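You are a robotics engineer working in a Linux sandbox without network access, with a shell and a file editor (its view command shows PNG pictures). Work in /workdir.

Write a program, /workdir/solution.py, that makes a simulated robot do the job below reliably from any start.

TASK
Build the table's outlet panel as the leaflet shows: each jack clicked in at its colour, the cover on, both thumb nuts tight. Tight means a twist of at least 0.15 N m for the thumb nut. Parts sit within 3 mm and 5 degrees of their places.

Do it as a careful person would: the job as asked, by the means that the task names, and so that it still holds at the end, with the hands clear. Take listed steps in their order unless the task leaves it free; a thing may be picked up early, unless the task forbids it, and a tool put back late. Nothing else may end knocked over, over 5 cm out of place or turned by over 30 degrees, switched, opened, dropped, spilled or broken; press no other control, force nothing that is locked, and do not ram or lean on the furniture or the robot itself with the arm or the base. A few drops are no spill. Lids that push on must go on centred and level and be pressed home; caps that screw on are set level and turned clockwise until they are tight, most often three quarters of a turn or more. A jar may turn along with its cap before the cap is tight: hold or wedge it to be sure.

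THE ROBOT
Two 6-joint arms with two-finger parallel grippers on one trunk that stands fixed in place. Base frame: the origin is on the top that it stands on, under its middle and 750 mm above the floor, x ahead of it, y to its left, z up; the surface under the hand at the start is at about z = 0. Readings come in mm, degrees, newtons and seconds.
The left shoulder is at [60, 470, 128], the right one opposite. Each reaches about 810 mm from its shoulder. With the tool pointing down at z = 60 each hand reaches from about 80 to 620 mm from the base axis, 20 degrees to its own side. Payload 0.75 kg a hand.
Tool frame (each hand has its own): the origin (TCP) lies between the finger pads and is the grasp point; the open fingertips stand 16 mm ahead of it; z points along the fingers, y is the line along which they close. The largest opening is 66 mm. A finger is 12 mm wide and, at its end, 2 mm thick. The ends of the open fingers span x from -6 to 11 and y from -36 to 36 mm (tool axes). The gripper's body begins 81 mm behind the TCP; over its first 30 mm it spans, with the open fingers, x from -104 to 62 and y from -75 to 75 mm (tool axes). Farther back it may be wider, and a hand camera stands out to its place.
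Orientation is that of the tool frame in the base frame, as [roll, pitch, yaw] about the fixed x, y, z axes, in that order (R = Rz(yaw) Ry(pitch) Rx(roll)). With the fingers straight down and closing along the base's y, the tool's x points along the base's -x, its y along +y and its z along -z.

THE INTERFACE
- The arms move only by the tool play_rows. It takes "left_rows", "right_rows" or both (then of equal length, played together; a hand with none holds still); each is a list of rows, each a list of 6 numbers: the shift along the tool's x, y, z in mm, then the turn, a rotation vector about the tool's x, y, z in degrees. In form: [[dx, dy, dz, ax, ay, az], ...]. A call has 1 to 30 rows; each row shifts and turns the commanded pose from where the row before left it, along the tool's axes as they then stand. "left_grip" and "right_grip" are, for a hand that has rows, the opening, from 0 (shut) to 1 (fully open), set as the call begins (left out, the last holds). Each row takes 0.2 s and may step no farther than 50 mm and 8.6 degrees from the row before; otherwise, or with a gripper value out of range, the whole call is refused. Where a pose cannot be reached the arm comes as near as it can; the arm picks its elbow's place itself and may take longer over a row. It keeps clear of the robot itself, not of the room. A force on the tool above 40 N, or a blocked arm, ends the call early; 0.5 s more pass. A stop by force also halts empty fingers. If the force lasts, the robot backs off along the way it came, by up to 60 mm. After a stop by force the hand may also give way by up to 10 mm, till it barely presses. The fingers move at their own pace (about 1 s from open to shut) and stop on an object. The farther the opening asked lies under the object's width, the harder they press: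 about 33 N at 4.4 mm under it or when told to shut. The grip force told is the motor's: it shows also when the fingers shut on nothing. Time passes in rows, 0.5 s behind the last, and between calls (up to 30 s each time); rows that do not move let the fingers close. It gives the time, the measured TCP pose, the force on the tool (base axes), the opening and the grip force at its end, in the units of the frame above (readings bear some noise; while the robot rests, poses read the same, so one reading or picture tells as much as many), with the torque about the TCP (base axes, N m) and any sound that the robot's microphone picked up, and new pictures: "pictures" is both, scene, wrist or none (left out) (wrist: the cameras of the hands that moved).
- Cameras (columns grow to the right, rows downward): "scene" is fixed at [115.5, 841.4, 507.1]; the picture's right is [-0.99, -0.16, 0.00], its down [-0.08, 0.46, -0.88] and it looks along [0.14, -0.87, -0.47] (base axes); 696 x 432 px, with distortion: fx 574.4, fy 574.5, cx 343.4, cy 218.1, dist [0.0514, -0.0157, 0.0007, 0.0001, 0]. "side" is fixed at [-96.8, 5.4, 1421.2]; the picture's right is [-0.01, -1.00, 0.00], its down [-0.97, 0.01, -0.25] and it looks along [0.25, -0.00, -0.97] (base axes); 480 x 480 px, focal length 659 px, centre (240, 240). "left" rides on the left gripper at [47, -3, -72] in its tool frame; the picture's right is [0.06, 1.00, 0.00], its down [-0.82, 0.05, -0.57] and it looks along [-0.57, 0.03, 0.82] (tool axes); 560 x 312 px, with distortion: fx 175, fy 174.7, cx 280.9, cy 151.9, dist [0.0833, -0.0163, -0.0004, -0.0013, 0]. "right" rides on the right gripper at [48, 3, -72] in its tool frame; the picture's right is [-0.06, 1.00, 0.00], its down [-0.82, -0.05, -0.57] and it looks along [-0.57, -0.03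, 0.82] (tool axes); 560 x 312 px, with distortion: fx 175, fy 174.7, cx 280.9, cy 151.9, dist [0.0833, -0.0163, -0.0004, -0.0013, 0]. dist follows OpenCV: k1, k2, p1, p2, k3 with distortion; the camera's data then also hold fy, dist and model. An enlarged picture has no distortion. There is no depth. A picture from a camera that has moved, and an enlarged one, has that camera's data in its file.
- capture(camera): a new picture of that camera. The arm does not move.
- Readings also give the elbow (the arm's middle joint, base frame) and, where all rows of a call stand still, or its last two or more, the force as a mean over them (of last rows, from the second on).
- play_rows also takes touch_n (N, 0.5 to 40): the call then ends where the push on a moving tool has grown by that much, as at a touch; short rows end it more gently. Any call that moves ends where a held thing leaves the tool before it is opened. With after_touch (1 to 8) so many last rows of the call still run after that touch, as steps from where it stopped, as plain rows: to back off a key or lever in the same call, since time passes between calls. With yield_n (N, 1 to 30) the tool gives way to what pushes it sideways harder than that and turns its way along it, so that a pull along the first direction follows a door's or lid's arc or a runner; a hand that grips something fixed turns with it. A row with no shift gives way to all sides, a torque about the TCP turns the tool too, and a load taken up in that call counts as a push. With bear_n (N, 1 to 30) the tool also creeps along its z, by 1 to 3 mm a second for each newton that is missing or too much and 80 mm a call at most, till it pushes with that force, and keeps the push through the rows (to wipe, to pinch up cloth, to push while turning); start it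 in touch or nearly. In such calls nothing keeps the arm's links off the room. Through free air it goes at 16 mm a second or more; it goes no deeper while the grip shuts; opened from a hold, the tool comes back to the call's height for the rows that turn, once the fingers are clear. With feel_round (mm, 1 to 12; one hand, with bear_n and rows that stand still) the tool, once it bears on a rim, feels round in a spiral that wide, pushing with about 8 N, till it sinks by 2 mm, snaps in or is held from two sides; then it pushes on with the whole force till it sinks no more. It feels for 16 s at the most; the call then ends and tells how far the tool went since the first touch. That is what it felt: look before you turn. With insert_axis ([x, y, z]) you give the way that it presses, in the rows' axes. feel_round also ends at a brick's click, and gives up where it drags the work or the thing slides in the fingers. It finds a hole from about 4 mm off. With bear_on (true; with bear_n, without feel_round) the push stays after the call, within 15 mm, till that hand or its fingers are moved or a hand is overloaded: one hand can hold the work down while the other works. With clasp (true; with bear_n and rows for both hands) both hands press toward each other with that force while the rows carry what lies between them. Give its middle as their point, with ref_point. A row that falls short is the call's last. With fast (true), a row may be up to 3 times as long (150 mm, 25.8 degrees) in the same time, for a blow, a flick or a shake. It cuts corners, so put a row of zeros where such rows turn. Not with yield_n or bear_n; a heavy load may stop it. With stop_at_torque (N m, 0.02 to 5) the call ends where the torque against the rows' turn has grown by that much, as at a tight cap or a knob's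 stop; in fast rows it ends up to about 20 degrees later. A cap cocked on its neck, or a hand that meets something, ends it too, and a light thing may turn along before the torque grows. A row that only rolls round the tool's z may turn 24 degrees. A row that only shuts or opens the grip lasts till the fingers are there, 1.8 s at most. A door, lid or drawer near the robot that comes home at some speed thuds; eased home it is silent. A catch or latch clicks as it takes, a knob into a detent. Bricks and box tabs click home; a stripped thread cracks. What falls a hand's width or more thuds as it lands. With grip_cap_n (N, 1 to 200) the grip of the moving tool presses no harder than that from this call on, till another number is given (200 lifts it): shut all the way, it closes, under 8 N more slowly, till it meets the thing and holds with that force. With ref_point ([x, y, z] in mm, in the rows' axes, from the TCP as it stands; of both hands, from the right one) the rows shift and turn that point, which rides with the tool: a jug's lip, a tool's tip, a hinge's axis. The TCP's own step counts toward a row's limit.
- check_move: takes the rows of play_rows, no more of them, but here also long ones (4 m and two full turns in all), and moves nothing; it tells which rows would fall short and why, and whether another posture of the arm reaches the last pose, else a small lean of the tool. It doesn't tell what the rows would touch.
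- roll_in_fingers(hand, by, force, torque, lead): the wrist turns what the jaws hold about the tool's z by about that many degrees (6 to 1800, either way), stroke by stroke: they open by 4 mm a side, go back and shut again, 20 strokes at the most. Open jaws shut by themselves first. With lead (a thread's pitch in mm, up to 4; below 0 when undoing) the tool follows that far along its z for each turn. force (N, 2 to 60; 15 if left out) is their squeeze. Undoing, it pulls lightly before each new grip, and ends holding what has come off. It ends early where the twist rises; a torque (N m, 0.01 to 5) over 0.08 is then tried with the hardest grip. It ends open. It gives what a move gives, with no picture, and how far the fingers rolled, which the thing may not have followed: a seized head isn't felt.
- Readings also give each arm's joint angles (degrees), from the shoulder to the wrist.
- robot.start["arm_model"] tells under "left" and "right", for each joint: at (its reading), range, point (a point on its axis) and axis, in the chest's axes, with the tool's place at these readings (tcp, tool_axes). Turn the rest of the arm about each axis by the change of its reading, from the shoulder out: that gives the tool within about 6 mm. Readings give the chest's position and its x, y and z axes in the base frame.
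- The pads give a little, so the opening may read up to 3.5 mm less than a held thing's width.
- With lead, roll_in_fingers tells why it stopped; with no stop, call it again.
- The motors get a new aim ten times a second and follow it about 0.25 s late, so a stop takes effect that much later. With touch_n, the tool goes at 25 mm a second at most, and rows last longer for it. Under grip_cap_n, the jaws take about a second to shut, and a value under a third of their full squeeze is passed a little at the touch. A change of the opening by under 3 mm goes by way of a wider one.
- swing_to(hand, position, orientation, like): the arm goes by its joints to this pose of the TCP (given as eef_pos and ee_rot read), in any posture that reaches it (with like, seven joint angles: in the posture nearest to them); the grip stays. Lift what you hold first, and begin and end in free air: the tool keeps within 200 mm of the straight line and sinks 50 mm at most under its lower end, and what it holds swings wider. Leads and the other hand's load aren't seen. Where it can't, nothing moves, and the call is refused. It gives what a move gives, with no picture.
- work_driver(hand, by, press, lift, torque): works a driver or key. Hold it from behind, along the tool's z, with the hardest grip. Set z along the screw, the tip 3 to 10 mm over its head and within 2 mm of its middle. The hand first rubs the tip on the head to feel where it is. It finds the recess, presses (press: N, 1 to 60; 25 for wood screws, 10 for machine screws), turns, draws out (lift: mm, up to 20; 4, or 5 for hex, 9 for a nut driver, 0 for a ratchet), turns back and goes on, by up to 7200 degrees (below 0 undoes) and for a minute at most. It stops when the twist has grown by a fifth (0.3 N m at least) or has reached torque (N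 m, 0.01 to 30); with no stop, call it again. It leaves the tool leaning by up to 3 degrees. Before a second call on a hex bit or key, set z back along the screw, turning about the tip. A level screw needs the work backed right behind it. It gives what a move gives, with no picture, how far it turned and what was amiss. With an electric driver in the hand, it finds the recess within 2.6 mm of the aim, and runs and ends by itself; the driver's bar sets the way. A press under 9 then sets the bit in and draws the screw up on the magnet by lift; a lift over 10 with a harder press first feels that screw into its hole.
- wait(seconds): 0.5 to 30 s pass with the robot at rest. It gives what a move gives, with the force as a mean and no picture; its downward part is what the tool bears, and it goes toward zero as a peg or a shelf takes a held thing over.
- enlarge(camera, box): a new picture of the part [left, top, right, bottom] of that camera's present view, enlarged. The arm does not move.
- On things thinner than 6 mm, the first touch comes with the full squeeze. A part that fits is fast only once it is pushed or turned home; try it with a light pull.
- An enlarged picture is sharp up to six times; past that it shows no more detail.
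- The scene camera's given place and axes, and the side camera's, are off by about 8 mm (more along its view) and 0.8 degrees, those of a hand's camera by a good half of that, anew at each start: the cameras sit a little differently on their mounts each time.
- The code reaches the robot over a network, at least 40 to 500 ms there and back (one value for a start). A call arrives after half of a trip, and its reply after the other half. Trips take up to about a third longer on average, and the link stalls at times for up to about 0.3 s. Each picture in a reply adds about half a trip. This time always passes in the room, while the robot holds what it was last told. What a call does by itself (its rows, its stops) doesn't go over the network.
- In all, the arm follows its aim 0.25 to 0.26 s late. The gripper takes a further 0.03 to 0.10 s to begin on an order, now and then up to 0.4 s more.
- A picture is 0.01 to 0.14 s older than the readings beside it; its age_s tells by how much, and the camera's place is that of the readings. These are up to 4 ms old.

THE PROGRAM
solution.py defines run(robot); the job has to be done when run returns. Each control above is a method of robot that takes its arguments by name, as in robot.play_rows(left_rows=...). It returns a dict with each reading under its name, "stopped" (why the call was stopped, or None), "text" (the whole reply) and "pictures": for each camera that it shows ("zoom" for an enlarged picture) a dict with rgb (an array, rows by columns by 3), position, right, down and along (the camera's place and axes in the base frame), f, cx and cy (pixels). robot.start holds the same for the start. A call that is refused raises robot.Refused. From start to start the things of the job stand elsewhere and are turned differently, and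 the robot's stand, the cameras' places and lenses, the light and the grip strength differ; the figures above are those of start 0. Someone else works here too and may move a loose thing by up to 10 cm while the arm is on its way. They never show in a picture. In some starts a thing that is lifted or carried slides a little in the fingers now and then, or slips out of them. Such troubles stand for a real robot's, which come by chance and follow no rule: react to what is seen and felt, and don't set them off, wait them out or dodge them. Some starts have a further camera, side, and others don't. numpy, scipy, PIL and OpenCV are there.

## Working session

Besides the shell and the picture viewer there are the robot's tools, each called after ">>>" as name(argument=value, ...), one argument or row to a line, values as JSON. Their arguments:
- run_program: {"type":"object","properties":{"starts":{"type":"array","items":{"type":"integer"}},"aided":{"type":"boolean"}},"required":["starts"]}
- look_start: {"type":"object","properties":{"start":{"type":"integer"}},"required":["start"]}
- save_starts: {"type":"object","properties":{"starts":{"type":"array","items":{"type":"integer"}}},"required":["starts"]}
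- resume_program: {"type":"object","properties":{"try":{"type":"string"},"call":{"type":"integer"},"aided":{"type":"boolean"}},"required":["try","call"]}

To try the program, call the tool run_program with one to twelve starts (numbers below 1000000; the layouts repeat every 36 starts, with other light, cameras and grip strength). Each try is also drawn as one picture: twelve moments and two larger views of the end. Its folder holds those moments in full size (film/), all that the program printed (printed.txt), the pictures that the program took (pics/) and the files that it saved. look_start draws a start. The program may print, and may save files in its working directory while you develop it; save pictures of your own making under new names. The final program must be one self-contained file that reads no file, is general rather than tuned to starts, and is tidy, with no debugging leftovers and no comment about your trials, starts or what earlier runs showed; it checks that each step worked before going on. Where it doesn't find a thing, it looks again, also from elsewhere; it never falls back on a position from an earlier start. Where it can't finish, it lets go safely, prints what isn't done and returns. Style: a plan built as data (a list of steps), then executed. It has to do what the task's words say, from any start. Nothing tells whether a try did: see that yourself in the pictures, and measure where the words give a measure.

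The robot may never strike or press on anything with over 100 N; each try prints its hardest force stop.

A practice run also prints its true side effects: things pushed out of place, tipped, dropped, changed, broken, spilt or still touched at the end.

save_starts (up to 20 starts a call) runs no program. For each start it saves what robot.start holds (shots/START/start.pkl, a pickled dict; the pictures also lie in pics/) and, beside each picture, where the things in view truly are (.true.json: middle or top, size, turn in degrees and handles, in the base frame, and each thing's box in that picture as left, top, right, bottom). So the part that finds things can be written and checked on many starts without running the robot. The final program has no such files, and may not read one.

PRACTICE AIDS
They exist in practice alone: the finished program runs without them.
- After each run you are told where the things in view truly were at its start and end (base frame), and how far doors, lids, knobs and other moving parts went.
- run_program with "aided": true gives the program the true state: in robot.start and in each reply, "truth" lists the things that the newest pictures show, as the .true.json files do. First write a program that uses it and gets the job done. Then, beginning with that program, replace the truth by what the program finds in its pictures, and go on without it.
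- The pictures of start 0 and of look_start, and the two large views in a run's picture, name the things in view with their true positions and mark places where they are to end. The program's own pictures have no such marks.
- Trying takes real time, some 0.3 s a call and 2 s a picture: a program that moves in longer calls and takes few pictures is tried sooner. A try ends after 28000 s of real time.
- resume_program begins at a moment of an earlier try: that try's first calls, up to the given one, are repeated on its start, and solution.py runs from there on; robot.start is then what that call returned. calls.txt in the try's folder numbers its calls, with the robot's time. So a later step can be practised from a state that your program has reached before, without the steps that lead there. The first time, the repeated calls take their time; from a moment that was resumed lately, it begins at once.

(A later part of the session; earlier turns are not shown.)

```bash
cd /workdir; ls; ls runs | tail -20; wc -l src/*.py dev/*.py | tail -60
```

```text
dev
pics
runs
shots
solution.py
src
start0
010_start9
011_start0
012_start0
012_start11
012_start13
012_start16
012_start3
012_start4
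013_start0
013_start16
013_start3
013_start4
014_start4
015_start0
015_start1
015_start2
015_start3
016_start16
016_start3
016_start4
    35 dev/e11.py
    28 dev/e2.py
    32 dev/e3.py
    18 dev/e4.py
    19 dev/e5.py
    26 dev/e6.py
    15 dev/e7.py
    50 dev/e8.py
    11 dev/e9.py
    39 dev/explib.py
    42 dev/logger.py
    25 dev/m1.py
     1 dev/sub.py
    16 dev/t1.py
    31 dev/t10.py
    16 dev/t11.py
     5 dev/t12.py
    20 dev/t13.py
    36 dev/t14.py
    11 dev/t15.py
    13 dev/t16.py
     5 dev/t17.py
    26 dev/t18.py
     8 dev/t19.py
    40 dev/t2.py
     3 dev/t20.py
    18 dev/t21.py
     8 dev/t22.py
    13 dev/t23.py
    15 dev/t24.py
     9 dev/t25.py
    23 dev/t26.py
    20 dev/t27.py
    23 dev/t28.py
    10 dev/t29.py
    32 dev/t3.py
    11 dev/t30.py
     6 dev/t31.py
    11 dev/t32.py
    16 dev/t33.py
    24 dev/t34.py
     8 dev/t35.py
    11 dev/t36.py
    12 dev/t37.py
    15 dev/t38.py
    18 dev/t39.py
    26 dev/t4.py
    11 dev/t40.py
     8 dev/t41.py
    23 dev/t42.py
     6 dev/t43.py
    10 dev/t44.py
    28 dev/t5.py
    37 dev/t6.py
    28 dev/t7.py
    43 dev/t8.py
    14 dev/t9.py
    19 dev/viewlib.py
    80 dev/vis.py
  2956 total
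```

```bash
cd /workdir; cat src/k_fit.py; cat src/z_plan.py; cat dev/e9.py dev/sub.py dev/build.sh
```

```text
# ---------------------------------------------------------------- fitting the parts

NUT_TORQUE, NUT_SINK, NUT_GRIP, ROLL_RANGE = 0.25, 3.0, 5.5, 155.0
NUDGES = ((0, 0), (0.6, 0), (-0.6, 0), (0, 0.5), (0, -0.5))


class Fitter(Handler):
    """The actions of the plan. Each takes a thing, the base that it goes on, and its seat in the base's frame."""

    def sight(self, view, base, shift=1.0):
        """Measures where the panel lies in the frame of the arm that took this view."""
        spread = spread_of((shift, shift, 1), (0.25, 0.25, shift / 4), apply(inv(self.chassis.T), self.busy.tool[:3, 3]))
        shape, others = self.chassis.shape, self.around(view, self.chassis)
        if any(thing.name == "cover" and (thing.fitted or thing is self.held) for thing in self.things):
            shape, others = self.panel(), self.around(view, self.chassis, *(t for t in self.things if t.fitted))
        T, found, _ = fit(view, shape, self.chassis.T, spread, others, searches=2 + (shift > 2))
        note("  chassis", "%.2f" % found, step_of(inv(self.chassis.T) @ T))
        if found < 0.4:
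            raise Trouble("the chassis is not where it was")
        self.shift_panel(T)
        if base is not self.chassis:
            spread = spread_of((0.6, 0.6, 0.2), (0.2, 0.2, 0.7))
            T, found, _ = fit(view, base.shape, base.T, spread, self.around(view, base), searches=1)
            note("  base", "%.2f" % found, step_of(inv(base.T) @ T))
            base.T = T if found > 0.4 else base.T

    def miss(self, goal):
        """How far the held thing's foot is at most from lying over its goal, and how high it is."""
        off = inv(goal) @ self.busy.tool @ inv(self.hold)
        corners = np.array([(x, y, 0) for x in (-0.5, 0.5) for y in (-0.5, 0.5)]) * self.held.shape.size * (self.held.name != "nut")
        note("  miss", step_of(off))
        return abs(apply(off, corners) - corners)[:, :2].max(), off[2, 3]

    def line_up(self, base, seat):
        """Brings the held thing just over its seat; tells whether the pictures show it there."""
        arm, kind = self.busy, KINDS[self.held.name]
        far, near, clearest = self.hover(base.T @ seat, kind.clear + 8)
        if clearest < 0.5:
            return False
        self.sight(near, base, 2.5)
        for entry in kind.entries:
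            for attempt in range(7):
                arm.settle_on(raised(base.T @ seat @ self.hold, entry + 5), max(24, kind.clear - entry))
                view = arm.picture()
                if self.feel_hold(view.together_with(far)) < max(clearest - 0.25, 0.5):
                    return False
                self.sight(view, base)
                if self.miss(base.T @ seat)[0] < (0.65 if entry == kind.entries[-1] else 1.1) + 0.15 * attempt:
                    break
            else:
                return False
        return True

    def lower_into(self, base, seat, is_in=None):
        """Brings the held thing down into its seat; after a miss it aims a little to one side."""
        arm, name = self.busy, self.held.name
        for nudge in NUDGES:
            aim = seat @ pose(np.r_[(self.hold[:3, :3] @ (*nudge, 0))[:2], 0])
            if self.line_up(base, aim):
                stopped = arm.move(raised(base.T @ aim @ self.hold, -2), 3)
                note("down", name, arm.reply[arm.hand + "_force"], stopped)
                if arm.opening < self.grasp.width / 2:
                    break
                if self.miss(base.T @ seat)[1] < KINDS[name].home and (is_in is None or is_in()):
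                    return
                arm.must(arm.lift())
        raise Trouble(f"the {name} does not go in")

    def check_seat(self, view, thing, base, seat):
        """Marks the thing as fitted if the view shows it in its seat."""
        thing.T = base.T @ seat
        self.sight(view, base, 2.5)
        thing.T = base.T @ seat
        self.expect(view, thing, 2.5, 2)
        off = step_of(inv(base.T @ seat) @ thing.T)
        note("SEATED", thing.name, off)
        if norm(off[:2]) > 2 or abs(off[2]) > 2.8 or norm(off[3:]) > 4.5:
            raise Trouble(f"the {thing.name} is not in its seat")
        thing.T, thing.fitted = base.T @ seat, True

    def insert(self, thing, base, seat):
        seat = self.fetch(thing, base, seat)
        self.lower_into(base, seat)
        self.let_go()
        self.check_seat(self.busy.picture(), thing, base, seat)

    def push_until_click(self, T):
        """Leads the tool ever farther beyond T, so that it pushes ever harder."""
        arm = self.busy
        for beyond in (0, 5, 10):
            if "snap" in arm.heard or arm.move(raised(T, -beyond), 3):
                break
            note("push", beyond, step_of(inv(T) @ arm.tool)[:3], arm.reply[arm.hand + "_force"], arm.heard)
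        return "snap" in arm.heard

    def press(self, top):
        """Presses on a jack's top with both fingertips."""
        options = []
        for arm, heading, tilt in product(self.arms, (0, 180), range(-30, 31, 5)):
            hold = holding(heading, tilt, np.zeros(3))
            lowest = min((apply(hold, (FINGER_X + x, 0, FINGER_TIP)) for x in (-5, 5)), key=lambda p: p[2])
            T = top @ pose(-lowest * (0.7 if tilt else 0, 0, 1)) @ hold
            options.append((posture(arm, T) + abs(tilt) / 3 + 5 * (arm is not self.busy), arm, T))
        _, arm, T = min(options, key=lambda option: option[0])
        self.use(arm)
        arm.travel(arm.joints_for(raised(T, 40)), opening=10.6)
        for _ in range(2):
            arm.settle_on(raised(T, 10), 20)
        arm.heard = ""
        self.push_until_click(raised(T, -4))
        arm.must(arm.lift())
        arm.hold_still(3, opening=30)

    def click_in(self, thing, base, seat):
        seat = self.fetch(thing, base, seat)
        self.busy.heard = ""
        self.lower_into(base, seat)
        clicked = self.push_until_click(raised(base.T @ seat @ self.hold, -4))
        self.let_go()
        if not clicked:
            note("PRESS")
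            self.press(raised(base.T @ seat, thing.shape.size[2]))
        self.check_seat(self.busy.picture(), thing, base, seat)

    def twist(self):
        """Turns the held nut clockwise through the wrist's range; tells whether the torque stopped it."""
        arm = self.busy
        q0 = arm.q[5]
        stopped = arm.follow((np.r_[arm.wish[:5], ROLL_RANGE], 40), stop_at_torque=NUT_TORQUE)
        note("twist", q0, arm.q[5], step_of(inv(self.chassis.T @ flat(np.sign(apply(inv(self.chassis.T), arm.tool[:3, 3])[0]) * STUD_X, 0, COVER_TOP)) @ arm.tool @ pose((0, 0, FINGER_TIP)))[:3], arm.reply[arm.hand + "_force"], arm.reply[arm.hand + "_ft_torque"][2] * 100, stopped)
        return bool(stopped)

    def regrip(self, thing, base, seat):
        """Takes the nut on its stud anew, with the wrist turned back."""
        arm = self.busy
        hold = holding(0, 0, (0, 0, NUT_GRIP)) @ pose((FINGER_X, 0, 0))
        hold = flat(0, 0, 0, arm.joints_for(base.T @ seat @ hold)[5] + ROLL_RANGE) @ hold
        arm.must(arm.follow((arm.joints_for(raised(base.T @ seat @ hold, 50), -ROLL_RANGE), 45), opening=36))
        for attempt in range(4):
            if arm.rows_played > 60 or not arm.synced:
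                arm.sync()
            arm.settle_on(raised(base.T @ seat @ hold, 16), 20)
            view = arm.picture()
            self.sight(view, base, 1 if attempt else 3)
            miss = step_of(inv(raised(base.T @ seat @ hold, 16)) @ arm.tool)
            T, found, _ = fit(view, thing.shape, raised(base.T @ seat, 4), spread_of((0.3, 0.3, 3), 0.3))
            note("regrip", miss[:3], "%.2f" % found, step_of(inv(base.T @ seat) @ T)[:3])
            if found < 0.45:
                raise Trouble("the nut is not on its stud")
            if norm(miss[:2]) < 0.8:
                break
        arm.must(arm.move(base.T @ seat @ hold, 4))
        arm.hold_still(1, opening=0)
        arm.hold_still(1)
        self.held, self.hold = thing, inv(T) @ arm.tool

    def screw_on(self, thing, base, seat):
        start = self.fetch(thing, base, raised(seat, STUD_TOP - COVER_TOP - NUT_SINK))
        arm = self.busy
        start = start @ flat(0, 0, 0, arm.joints_for(base.T @ start @ self.hold)[5] + ROLL_RANGE)

        def takes_thread():
            arm.move(raised(base.T @ start @ self.hold, -5), 3)
            note("pushed", self.miss(base.T @ start)[1], arm.reply[arm.hand + "_force"])
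            self.twist()
            return self.miss(base.T @ start)[1] < 1.2

        self.lower_into(base, start, takes_thread)
        for _ in range(12):
            self.let_go()
            self.regrip(thing, base, seat)
            if self.twist():
                break
        for k in range(8):
            r = arm.read(self.robot.play_rows(**{arm.hand + "_rows": [[0, 0, 0, 0, 0, 2]] * 2}))
            note("more", arm.q[5], r[arm.hand + "_ft_torque"][2] * 100, [(t["centre"][:2], t["yaw"]) for t in r.get("truth", [])[:1]])
        arm.lose_aim()
        self.let_go()
        self.check_seat(arm.picture(), thing, base, seat)

    def loose(self, name):
        """A part of that name that is not fitted yet."""
        for _ in range(2):
            for thing in self.things:
                if thing.name == name and not thing.fitted:
                    return thing
            self.search(name)

    def recover(self, thing):
        """Frees the hand after a trouble, and finds the panel and the thing again."""
        self.free_hand()
        self.find_panel()
        view = self.look_at(thing.middle, 200, slant=15)
        if not (view and self.relocate(view, thing, 4, 4)):
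            self.things.remove(thing)
            self.search(thing.name, thing.middle)

    def carry_out(self, action, part, base, seat):
        base = next(thing for thing in [self.chassis] + self.things if thing.name == base)
        for self.tries in range(5):
            thing = self.loose(part)
            try:
                return action(self, thing, base, flat(*seat))
            except Trouble as trouble:
                print(f"Trying again: {trouble}.")
                note("TROUBLE", trouble)
                self.recover(thing)
        raise Trouble(f"the {part} could not be fitted")
# ---------------------------------------------------------------- the plan

Step = namedtuple("Step", "action part base seat")
PLAN = [
    Step(Fitter.insert, "barrier", "chassis", (0, 0, BAY_FLOOR)),
    Step(Fitter.insert, "mains", "chassis", (-124.4, 0, BAY_FLOOR)),
    Step(Fitter.insert, "mains", "chassis", (-76.9, 0, BAY_FLOOR)),
    Step(Fitter.insert, "fuse", "chassis", (-40.65, 0, BAY_FLOOR)),
    Step(Fitter.insert, "charger", "chassis", (-15.65, 0, BAY_FLOOR)),
    Step(Fitter.insert, "video", "chassis", (15.65, 0, BAY_FLOOR)),
    Step(Fitter.insert, "blank", "chassis", (135.65, 0, BAY_FLOOR)),
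    Step(Fitter.insert, "white carrier", "chassis", (51.9, 0, BAY_FLOOR)),
    Step(Fitter.insert, "black carrier", "chassis", (99.4, 0, BAY_FLOOR)),
    Step(Fitter.click_in, "red jack", "white carrier", (-PORT_X, PORT_Y, PORT_FLOOR)),
    Step(Fitter.click_in, "yellow jack", "white carrier", (PORT_X, PORT_Y, PORT_FLOOR)),
    Step(Fitter.click_in, "blue jack", "black carrier", (-PORT_X, PORT_Y, PORT_FLOOR)),
    Step(Fitter.click_in, "green jack", "black carrier", (PORT_X, PORT_Y, PORT_FLOOR)),
    Step(Fitter.insert, "end block", "chassis", (STUD_X, 0, BAY_FLOOR)),
    Step(Fitter.insert, "end block", "chassis", (-STUD_X, 0, BAY_FLOOR)),
    Step(Fitter.insert, "cover", "chassis", (0, 0, BAY_TOP)),
    Step(Fitter.screw_on, "nut", "chassis", (STUD_X, 0, COVER_TOP)),
    Step(Fitter.screw_on, "nut", "chassis", (-STUD_X, 0, COVER_TOP)),
]
SUB={}
def run(robot):
    robot=Proxy(robot); t0=time.time(); s=start_no()
    b=Fitter(robot)
    try:
        b.calibrate(); b.find_all([p.part for p in PLAN]); dump(b,'cal')
        for i in SUB.get(s,range(18)):
            b.carry_out(*PLAN[i]); dump(b,i)
    except Exception: print(traceback.format_exc()[-300:]); note('FAIL',traceback.format_exc()[-1500:])
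    print('t',robot.t,round(time.time()-t0),round(time.process_time()))
    save()
SUB={4:[13,14,15,16,17],16:[13,14,15,16,17],3:[13,14,15,16,17]}
#!/bin/bash
cd /workdir; python3 - "$@" <<'P'
import glob,sys
parts=[open(f).read().rstrip('\n') for f in sorted(glob.glob('src/[a-z]_*.py'))+['dev/logger.py']+['dev/'+a for a in sys.argv[1:]]]
s='import os\nos.environ["OMP_NUM_THREADS"]=os.environ["OPENBLAS_NUM_THREADS"]="1"\n'+'\n\n\n'.join(parts)+'\n'
compile(s,'s','exec'); open('solution.py','w').write(s)
P
date
```

```bash
cd /workdir; cat src/a_geom.py src/b_models.py
```

```text
from collections import namedtuple
from functools import cached_property
from itertools import product

import cv2
import numpy as np
from scipy.ndimage import gaussian_filter1d
from scipy.optimize import least_squares
from scipy.spatial.transform import Rotation


# ---------------------------------------------------------------- poses (mm, degrees)

def pose(position=(0, 0, 0), rotation=None):
    T = np.eye(4)
    T[:3, 3] = position
    if rotation is not None:
        T[:3, :3] = rotation
    return T


def turn(vector):
    return cv2.Rodrigues(np.radians(np.asarray(vector, float)))[0]


def turn_of(R):
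    return Rotation.from_matrix(R).as_rotvec(degrees=True)


def step(six):
    return pose(six[:3], turn(six[3:]))


def step_of(T):
    return np.r_[T[:3, 3], turn_of(T[:3, :3])]


def inv(T):
    return pose(-T[:3, :3].T @ T[:3, 3], T[:3, :3].T)


def apply(T, points):
    return np.asarray(points, float) @ T[:3, :3].T + T[:3, 3]


def flat(x, y, z, yaw=0.0):
    return pose((x, y, z), turn((0, 0, yaw)))


def yaw_of(T):
    return np.degrees(np.arctan2(T[1, 0], T[0, 0]))


def lean_of(T):
    return np.degrees(np.arccos(np.clip(T[2, 2], -1, 1)))


def wrap(angle, period=360.0):
    return (angle + period / 2) % period - period / 2


def raised(T, height):
    return pose((0, 0, height)) @ T


def levelled(T):
    return flat(*T[:2, 3], 0, yaw_of(T))


def norm(v, axis=-1):
    return np.linalg.norm(v, axis=axis)


# ---------------------------------------------------------------- shapes of the parts
# A part's origin is the middle of its foot; x runs along the panel, y across it, z up.

WHITE, GREY, BLACK, DARK = (200, 200, 195), (150, 153, 155), (42, 44, 48), (10, 10, 10)
RED, YELLOW, BLUE, GREEN = (165, 48, 44), (185, 158, 42), (48, 85, 150), (42, 120, 58)
PURPLE, ORANGE, BRASS = (105, 60, 140), (170, 90, 35), (185, 150, 55)
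STEEL, ALUMINIUM, SLATE, TABLE = (150, 152, 155), (185, 192, 200), (85, 90, 95), (125, 122, 115)


def shade(colour, factor):
    return tuple(factor * c for c in colour)


def box(size_x, size_y, z0, z1, colour, x=0.0, y=0.0, disc=False, top=None):
    """A box, an upright cylinder, or a taper whose top is given as (size_x, size_y, x, y)."""
    def ring(sx, sy, mx, my, z):
        return [(mx + i * sx / 2, my + j * sy / 2, z) for i, j in ((-1, -1), (1, -1), (1, 1), (-1, 1))]
    return ring(size_x, size_y, x, y, z0) + ring(*(top or (size_x, size_y, x, y)), z1), colour, disc


def patch(size_x, size_y, z, colour, x=0.0, y=0.0, disc=False):
    return box(size_x, size_y, z, z + 0.02, colour, x, y, disc)


class Shape:
    """Convex solids, with points along their edges."""

    def __init__(self, solids, spacing=1.0):
        self.corners, self.colour, self.disc = (np.array([s[i] for s in solids]) for i in range(3))
        self.lo, self.hi = self.corners.min(1), self.corners.max(1)
        self.size = self.hi.max(0) - self.lo.min(0)
        self.main_colour = self.colour[(self.hi - self.lo).prod(1).argmax()]
        faces = self.corners[:, [(0, 1, 4), (1, 2, 5), (2, 3, 6), (3, 0, 7), (0, 2, 1), (4, 5, 6)]]
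        self.normals = np.cross(faces[:, :, 1] - faces[:, :, 0], faces[:, :, 2] - faces[:, :, 0])
        self.normals /= norm(self.normals)[..., None]
        self.levels = (self.normals * faces[:, :, 0]).sum(-1)
        self.spacing = spacing
        runs = [run for k in range(len(solids)) for run in self._runs(k)]
        self.points, self.tangents = (np.concatenate([r[i] for r in runs]) for i in (0, 1))
        self.run = np.concatenate([np.full(len(r[0]), i) for i, r in enumerate(runs)])

    def _line(self, a, b):
        n = max(1, int(norm(b - a) / self.spacing + 0.37))
        return a + np.outer((np.arange(n) + 0.5) / n, b - a), np.tile((b - a) / norm(b - a), (n, 1))

    def _runs(self, k):
        corners, lo, hi = self.corners[k], self.lo[k], self.hi[k]
        solid = hi[2] - lo[2] > 0.1
        for first in (4, 0) if solid else (4,):
            if self.disc[k]:
                for a in np.linspace(0, 2 * np.pi, 48, endpoint=False).reshape(16, 3):
                    c, s = np.cos(a), np.sin(a)
                    yield (corners[first:first + 4].mean(0) + np.c_[c, s, 0 * a] * (hi[0] - lo[0]) / 2,
                           np.c_[-s, c, 0 * a])
                continue
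            for i in range(4):
                yield self._line(corners[first + i], corners[first + (i + 1) % 4])
                if first == 0:
                    yield self._line(corners[i], corners[i + 4])

    def edges(self, eye):
        """Edge points, their tangents and run numbers, with the cylinders' outlines seen from eye."""
        parts = [(self.points, self.tangents, self.run)]
        for k in np.flatnonzero(self.disc & (self.hi[:, 2] - self.lo[:, 2] > 3)):
            mid, r = (self.lo[k] + self.hi[k])[:2] / 2, (self.hi[k, 0] - self.lo[k, 0]) / 2
            away = eye[:2] - mid
            if norm(away) > 1.5 * r:
                for sign in (-1, 1):
                    a = np.arctan2(away[1], away[0]) + sign * np.arccos(r / norm(away))
                    foot = mid + r * np.array([np.cos(a), np.sin(a)])
                    p, t = self._line(np.r_[foot, self.lo[k, 2]], np.r_[foot, self.hi[k, 2]])
                    parts.append((p, t, np.full(len(p), self.run[-1] + len(parts))))
        return (np.concatenate([p[i] for p in parts]) for i in range(3))

    def cast(self, eye, rays, up):
        """For each ray: how far it is to the first surface, and the colour expected there under light from above."""
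        slope = (self.normals.transpose(1, 0, 2) @ rays.T).astype(np.float32) + 1e-9
        t = (self.levels - self.normals @ eye).T[..., None].astype(np.float32) / slope
        near, far = np.where(slope < 0, t, -np.inf), np.where(slope > 0, t, np.inf)
        for k in np.flatnonzero(self.disc):
            off = eye[:2] - (self.lo[k] + self.hi[k])[:2] / 2
            a, b = (rays[:, :2] ** 2).sum(1), rays[:, :2] @ off
            root = b ** 2 - a * (off @ off - ((self.hi[k, 0] - self.lo[k, 0]) / 2) ** 2)
            half = np.sqrt(np.maximum(root, 0))
            near[:4, k], far[:4, k] = np.where(root > 0, (-b - half) / a, np.inf), (half - b) / a
        enter = near.max(0)
        enter[(enter > far.min(0)) | (enter < 0)] = np.inf
        first, each = enter.argmin(0), np.arange(len(rays))
        lit = self.normals[first, near[:, first, each].argmax(0)] @ up > 0.8
        return enter[first, each], self.colour[first] * np.where(lit, 1.0, 0.55)[:, None]


MODULE_TOP, SHOULDER, BAY_FLOOR, BAY_TOP, STUD_TOP = 36.5, 32.0, 8.0, 19.7, 54.0
FINGER_TIP, FINGER_X = 16.0, 3.5
STUD_X, PORT_X, PORT_Y, PORT_FLOOR, COVER_TOP = 168.45, 11.0, 2.95, 19.0, 43.7


def block(size_x, size_y, height, colour):
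    """A box with a chamfered foot."""
    return [box(size_x - 2, size_y - 2, 0, 1, shade(colour, 0.6), top=(size_x, size_y, 0, 0)),
            box(size_x, size_y, 1, height, colour)]


def module(width, colour, *marks):
    return Shape(block(width, 42, SHOULDER, colour) + [box(width, 37.2, SHOULDER, MODULE_TOP, colour)]
                 + [patch(sx, sy, MODULE_TOP + 0.01 * k, *rest) for k, (sx, sy, *rest) in enumerate(marks)])


def carrier(colour, left, right):
    ports = [(16.2, 18.3, shade(colour, 0.45), x, PORT_Y) for x in (-PORT_X, PORT_X)]
    return module(45, colour, *ports, (16, 7, left, -PORT_X, -12.9), (16, 7, right, PORT_X, -12.9))


def jack(colour):
    return Shape(block(15, 17, 26, colour) + [patch(11.9, 8.3, 26, tuple(0.25 * np.array(colour) + (25, 22, 8)))], 0.7)


def chassis():
    ribs = [box(1.4, 43.3, BAY_FLOOR, BAY_TOP, SLATE, x)
            for x in (-100.7, -53.15, -28.15, -3.18, 3.18, 28.15, 75.65, 123.15)]
    solids = [box(374.5, 91.6, 0, BAY_FLOOR + 0.4, shade(SLATE, 0.85))] + ribs
    for s, colour in ((-1, (190, 75, 70)), (1, (60, 120, 185))):
        solids += [box(374.6, 3.85, BAY_FLOOR, BAY_TOP, SLATE, 0, s * 23.575),
                   box(5.5, 43.3, BAY_FLOOR, BAY_TOP, SLATE, s * 150.15),
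                   box(3.5, 43.3, BAY_FLOOR, BAY_TOP, SLATE, s * 185.55),
                   box(4.7, 4.7, BAY_FLOOR, STUD_TOP + 0.4, STEEL, s * STUD_X, disc=True),
                   patch(146.1, 12, BAY_FLOOR + 0.45, colour, s * 77.15, -35.93)]
    return Shape(solids, 2.0)


def cover():
    solids = []
    for s in (-1, 1):
        solids += [box(374.5, 5.9, 20, 24, ALUMINIUM, 0, s * 22.3),
                   box(374.5, 3.6, 0, 20, ALUMINIUM, 0, s * 23.45),
                   box(38.8, 38.7, 20, 24, ALUMINIUM, s * 167.85),
                   box(3.3, 43.3, 0, 20, ALUMINIUM, s * 185.6),
                   patch(7.5, 7.5, 24, shade(ALUMINIUM, 0.3), s * STUD_X, disc=True)]
    return Shape(solids, 2.0)


def fingers(opening, whole=True):
    """The two fingers in the tool's frame: their tapered ends, and if whole their knuckles too."""
    solids = []
    for s in (-1, 1):
        solids.append(box(28.9, 13.3, -24, FINGER_TIP, DARK, FINGER_X, s * (opening / 2 + 8.85),
                          top=(10.2, 1.2, FINGER_X, s * (opening / 2 + 0.6))))
        if whole:
            solids.append(box(46, 20, -55, -24, DARK, FINGER_X, s * (opening / 2 + 13),
                              top=(32, 18, FINGER_X, s * (opening / 2 + 11))))
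    shape = Shape(solids)
    ends = shape.points[:, 2] > -19.5
    shape.points, shape.tangents, shape.run = shape.points[ends], shape.tangents[ends], shape.run[ends]
    return shape


HOLDER = Shape([box(23, 54, 0, 9.45, TABLE)])
SHAPES = {
    "chassis": chassis(),
    "cover": cover(),
    "mains": module(45, WHITE, (33.5, 33.5, shade(WHITE, 0.75), 0, 0, True)),
    "white carrier": carrier(WHITE, RED, YELLOW),
    "black carrier": carrier(BLACK, BLUE, GREEN),
    "fuse": module(22.4, RED, (15, 15, shade(SLATE, 0.7), 0, 0, True)),
    "video": module(22.4, PURPLE, (6.3, 15.4, DARK)),
    "end block": Shape(block(29.8, 41.8, 32, BLACK) + [patch(9.2, 9.2, 32, DARK, disc=True)]),
    "charger": module(22.4, BLACK, *[(13.5, 6.1, DARK, 0, y) for y in (-8.1, 8.1)],
                      *[(10.5, 2.2, GREY, 0, y) for y in (-8.1, 8.1)]),
    "barrier": Shape([box(4, 41.8, 0.4, 9.5, ORANGE), box(4, 41.8, 9.5, 31.2, ORANGE),
                      box(4, 41.8, 31.2, 32, ORANGE, top=(2.4, 40.2, 0, 0))]),
    "nut": Shape([box(24.6, 24.6, 0, 12.4, BRASS, disc=True), patch(7.5, 7.5, 12.4, (30, 25, 15), disc=True)]),
    "red jack": jack(RED),
    "yellow jack": jack(YELLOW),
    "blue jack": jack(BLUE),
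    "green jack": jack(GREEN),
    "blank": module(22.4, GREY),
}
```

```bash
cd /workdir; cat src/c_fit.py src/d_kin.py
```

```text
# ---------------------------------------------------------------- fitting shapes to a picture

def log_colour(rgb):
    return np.log(np.asarray(rgb, np.float32) + 12)


class View:
    """An undistorted picture, the camera's pose, and the fingers that stand in it."""

    def __init__(self, picture, camera, fingers=()):
        self.picture, self.rgb = picture, picture["rgb"]
        self.smooth = cv2.GaussianBlur(self.rgb.astype(np.float32), (0, 0), 0.5)
        self.layers = [self.smooth]
        self.f, self.centre = picture["f"], np.array([picture["cx"], picture["cy"]]) - 0.5
        self.camera = camera
        self.free = np.zeros(self.rgb.shape[:2], np.uint8)
        self.free[2:-2, 2:-2] = 1
        self.fingers, self.clear = list(fingers), self.free.copy()
        for shape, T in self.fingers:
            for corners in apply(T, shape.corners):
                cv2.fillConvexPoly(self.clear, cv2.convexHull(self.pixels(corners).astype(np.int32)), 0)
        self.clear = cv2.erode(self.clear, np.ones((5, 5), np.uint8))

    @cached_property
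    def even(self):
        """The picture with its light made like that of the table's colour."""
        some = self.smooth[self.clear > 0][::37]
        plain = some[np.ptp(log_colour(some), axis=1) < 0.35].mean(1)
        return self.smooth * np.mean(TABLE) / (np.percentile(plain, 65) if len(plain) > 100 else 100)

    @cached_property
    def roughness(self):
        grey = cv2.GaussianBlur(log_colour(self.smooth).mean(2), (0, 0), 0.8)
        return np.hypot(*np.gradient(grey))

    def together_with(self, other):
        """A view with only the edges that both show at the same place: those of a thing in the fingers."""
        both = View(self.picture, self.camera, self.fingers)
        both.layers.append(other.smooth)
        return both

    def pixels(self, points):
        p = apply(inv(self.camera), points)
        return self.centre + self.f * p[..., :2] / np.maximum(p[..., 2:], 1.0)

    def rays(self, pixels):
        d = np.concatenate([(pixels - self.centre) / self.f, np.ones(pixels.shape[:-1] + (1,))], -1)
        return d @ self.camera[:3, :3].T

    def on_plane(self, pixels, z):
        rays, eye = self.rays(np.asarray(pixels, float)), self.camera[:3, 3]
        return eye + rays * (z - eye[2]) / np.minimum(rays[..., 2:], -1e-3)

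    def shows(self, pixels, held=False):
        return self.sample(self.free if held else self.clear, pixels, cv2.INTER_NEAREST, cv2.BORDER_CONSTANT) > 0

    @staticmethod
    def sample(image, pixels, how=cv2.INTER_LINEAR, border=cv2.BORDER_REPLICATE):
        grid = np.clip(pixels, -1e4, 1e4).astype(np.float32).reshape(len(pixels), -1, 2)
        out = cv2.remap(image, grid, None, how, borderMode=border)
        return out.reshape(pixels.shape[:-1] + image.shape[2:])

    def cast(self, bodies, pixels):
        rays = self.rays(pixels)
        depth, colour = np.full(len(rays), np.inf), np.tile(np.array(TABLE, float), (len(rays), 1))
        for shape, T in bodies:
            d, c = shape.cast(apply(inv(T), self.camera[:3, 3]), rays @ T[:3, :3], T[2, :3])
            colour[d < depth], depth = c[d < depth], np.minimum(d, depth)
        return depth, colour


class Edges:
    """Short stretches of a shape's visible edges, and how edge-like the picture is across each."""
    GRID = 0.5

    def __init__(self, view, shape, T, others, reach):
        points, tangents, run = shape.edges(apply(inv(T), view.camera[:3, 3]))
        world = apply(T, points)
        uv = view.pixels(world)
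        depth = (world - view.camera[:3, 3]) @ view.camera[:3, 2]
        held = len(view.layers) > 1
        keep = np.flatnonzero(view.shows(uv, held) & (depth > 20))
        self.count = 0
        if len(keep) < 8:
            return
        bodies = [(shape, T)] + list(others) + (view.fingers if held else [])
        keep = keep[view.cast(bodies, uv[keep])[0] > depth[keep] - 0.4]
        along = view.pixels(world[keep] + 0.1 * tangents[keep] @ T[:3, :3].T) - uv[keep]
        length = norm(along) * 10 * shape.spacing
        normal = along[:, ::-1] * (1, -1) / (norm(along)[:, None] + 1e-9)
        sides = [view.cast(bodies, uv[keep] + s * normal) for s in (-0.6, 0.6)]
        contrast = log_colour(sides[1][1]) - log_colour(sides[0][1])
        backdrop = np.isinf(sides[0][0]) | np.isinf(sides[1][0])
        real = ((norm(contrast) > 0.05) | backdrop) & (length > 0.3 * shape.spacing * view.f / depth[keep])
        if real.sum() < 8:
            return
        keep, length, normal, contrast, backdrop = (a[real] for a in (keep, length, normal, contrast, backdrop))
        key = run[keep] * 10000 + (np.cumsum(length) / 14).astype(int)
        firsts = np.flatnonzero(np.diff(key, prepend=-1))
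        members = np.diff(firsts, append=len(key))

        def mean(values):
            return np.add.reduceat(values, firsts) / members.reshape((-1,) + (1,) * (values.ndim - 1))

        self.offsets = np.arange(-np.ceil(reach) - 2, np.ceil(reach) + 2.01, self.GRID)
        across = uv[keep, None] + self.offsets[None, :, None] * normal[:, None]
        contrast, backdrop = mean(contrast), mean(backdrop * 1.0) > 0
        sure = norm(contrast) > np.where(backdrop, np.inf if held else 0.9, 0.5)
        self.strength = np.inf
        for layer in view.layers:
            profile = mean(view.sample(layer, across, cv2.INTER_CUBIC))
            level = gaussian_filter1d(profile, 8 / self.GRID, axis=1, mode="nearest") if reach > 2 else profile.mean(1)[:, None]
            slope = np.gradient(profile, self.GRID, axis=1) / (level + 12)
            signed = np.einsum("gkc,gc->gk", slope, contrast / (norm(contrast)[:, None] + 1e-9))
            strength = np.where(sure[:, None], np.maximum(signed, -0.15 * signed), 0.7 * norm(slope))
            self.strength = np.minimum(self.strength, strength)
        self.strength *= mean(view.shows(across, held) * 1.0) > 0.7
        self.weight = np.minimum(mean(length) * members / 14, 1.0) * np.where(sure | (backdrop & held), 1.0, 0.5)
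        self.pixels_per_mm = view.f / np.median(depth[keep])
        moves = [(view.pixels(apply(T @ step(0.01 * e), points[keep])) - uv[keep]) * 100 for e in np.eye(6)]
        self.jacobian = mean(np.stack([(m * normal).sum(1) for m in moves], 1))
        self.uv, self.normal, self.points = mean(uv[keep]), mean(normal), mean(points[keep])
        self.count = len(members)

    def search(self, mean, spread, rng):
        """The move of the shape, drawn from a prior, under which its edges lie best on the picture's."""
        good = self.strength / (self.strength + 0.06)
        good = np.maximum(good - 0.7 * gaussian_filter1d(good, 6 / self.GRID, axis=1), 0)
        rows, whiten = np.arange(self.count, dtype=np.float32), np.linalg.inv(spread)
        best, cloud = mean[None], mean + rng.standard_normal((1500, 6)) @ spread.T
        for blur in self.offsets[-1] * np.array([0.12, 0.08, 0.05, 0.03, 0.02, 0.01]):
            blur = max(blur, 0.4)
            smooth = gaussian_filter1d(good, blur / self.GRID, axis=1, output=np.float32)
            cloud = np.vstack([best, cloud])
            at = np.float32(cloud / self.GRID) @ np.float32(self.jacobian.T) - np.float32(self.offsets[0] / self.GRID)
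            value = cv2.remap(smooth, at, np.tile(rows, (len(at), 1)), cv2.INTER_NEAREST) @ self.weight / self.weight.sum()
            value -= 0.002 * (((cloud - mean) @ whiten.T) ** 2).sum(1)
            best = cloud[np.argsort(-value)[:25]]
            info = self.jacobian.T @ self.jacobian / self.count / (1.2 * blur) ** 2 * 6 + 2 * whiten.T @ whiten
            cloud = np.repeat(best, 40, 0) + rng.standard_normal((1000, 6)) @ np.linalg.inv(np.linalg.cholesky(info))
        return best[0]

    def peaks(self):
        """Where the nearest clear edge lies across each stretch, and how far it is to be trusted."""
        at = (self.strength * np.exp(-0.5 * (self.offsets / (0.5 * self.offsets[-1])) ** 2))[:, 2:-2].argmax(1) + 2
        rows = np.arange(self.count)
        at += np.argmax([self.strength[rows, at + k] for k in (-1, 0, 1)], 0) - 1
        a, b, c = (self.strength[rows, at + k] for k in (-1, 0, 1))
        shift = self.offsets[at] + self.GRID * np.clip(0.5 * (a - c) / np.minimum(a - 2 * b + c, -1e-9), -1, 1)
        return shift, (b >= a) * (b >= c) * b ** 2 / (b ** 2 + 0.035 ** 2)


def spread_of(shift, angle, pivot=(0, 0, 0)):
    """The square root of a prior's covariance, for turns about a pivot in the part's own axes."""
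    spread = np.diag(np.r_[np.broadcast_to(shift, 3), np.broadcast_to(angle, 3)].astype(float))
    spread[:3, 3:] = np.cross(pivot, np.radians(spread[3:, 3:])).T
    return spread


def fit(view, shape, prior, spread, others=(), searches=2):
    """Returns the shape's pose in the view, the share of its edges that were found, and the pose's information."""
    T, rng, whiten = prior, np.random.default_rng(0), np.linalg.inv(spread)
    for k in range(searches):
        probe = Edges(view, shape, T, others, 1)
        if probe.count < 4:
            return prior, 0.0, np.zeros((6, 6))
        narrow = spread * 0.4 ** k
        reach = np.clip(2.5 * np.percentile(norm(probe.jacobian @ narrow), 80), 4, 60)
        T = T @ step(Edges(view, shape, T, others, reach).search(np.zeros(6), narrow, rng))
    for reach in (2, 1, 1):
        edges = Edges(view, shape, T, others, reach)
        if edges.count < 4:
            return prior, 0.0, np.zeros((6, 6))
        shift, trust = edges.peaks()
        J, move, drift = edges.jacobian, np.zeros(6), step_of(inv(prior) @ T)
        for scale in (1.5, 1.0, 0.7, 0.7):
            w = edges.weight * trust / (1 + ((shift - J @ move) / scale) ** 2) ** 2 / 0.7 ** 2
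            info = J.T @ (J * w[:, None])
            move = np.linalg.solve(info + whiten.T @ whiten, J.T @ (w * shift) - whiten.T @ whiten @ drift)
        T = T @ step(move)
    found = (edges.weight * trust * (abs(shift - J @ move) < max(1.1, 0.45 * edges.pixels_per_mm))).sum() / edges.weight.sum()
    return T, found, info


# ---------------------------------------------------------------- an arm's kinematics

def about_z(angle):
    c, s = np.cos(np.radians(angle)), np.sin(np.radians(angle))
    return np.array([[c, -s, 0], [s, c, 0], [0, 0, 1]])


def about_y(angle):
    c, s = np.cos(np.radians(angle)), np.sin(np.radians(angle))
    return np.array([[c, 0, s], [0, 1, 0], [-s, 0, c]])


def down(heading, tilt=0.0):
    """The tool pointing down, turned by heading about the vertical and leaning about its closing line."""
    return about_z(heading) @ about_y(180 + tilt)


class Kinematics:
    """Joint angles are counted about the base's z and y axes, with the arm upright at zero."""

    def __init__(self, start, hand):
        model, used = start["arm_model"][hand], [0, 1, 3, 4, 5, 6]
        at, points, axes, ranges = (np.array(model[k], float)[used] for k in ("at", "point", "axis", "range"))
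        T, upright = np.eye(4), []
        for angle, point, axis in zip(at, points, axes):
            upright.append(apply(T, point))
            R = turn(-angle * axis / norm(axis))
            T = T @ pose(point - R @ point, R)
        self.shoulder = np.round(upright[1] + start["chest position"])
        self.upper = (upright[2] - upright[1])[[0, 2]]
        self.fore = upright[4][2] - upright[2][2]
        self.hand = apply(T, model["tcp"])[2] - upright[4][2]
        self.low, self.high = ranges.T

    def tool(self, q):
        swing = about_z(q[0])
        upper, fore = swing @ about_y(q[1]), swing @ about_y(q[1] + q[2])
        R = fore @ about_z(q[3]) @ about_y(q[4]) @ about_z(q[5])
        return pose(self.shoulder + upper[:, [0, 2]] @ self.upper + self.fore * fore[:, 2] + self.hand * R[:, 2], R)

    def joints(self, T, roll=0.0):
        """The elbow-up joint angles of a tool pose, with the last one nearest to roll; NaN beyond reach."""
        wrist = T[:3, 3] - self.hand * T[:3, 2] - self.shoulder
        out, a, b, c = np.hypot(*wrist[:2]), norm(self.upper), self.fore, norm(wrist)
        if not abs(a - b) < c < a + b:
            return np.full(6, np.nan)
        crook = np.arctan2(*self.upper)
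        swing, lift, bend = np.degrees([
            np.arctan2(wrist[1], wrist[0]),
            np.arctan2(out, wrist[2]) - np.arccos((a * a + c * c - b * b) / (2 * a * c)) - crook,
            np.arccos((c * c - a * a - b * b) / (2 * a * b)) + crook])
        R = (about_z(swing) @ about_y(lift + bend)).T @ T[:3, :3]
        twist, nod, last = np.degrees([np.arctan2(R[1, 2], R[0, 2]), np.arccos(np.clip(R[2, 2], -1, 1)),
                                       np.arctan2(R[2, 1], -R[2, 0])])
        return np.array([swing, lift, bend, twist, nod, roll + wrap(last - roll)])
```

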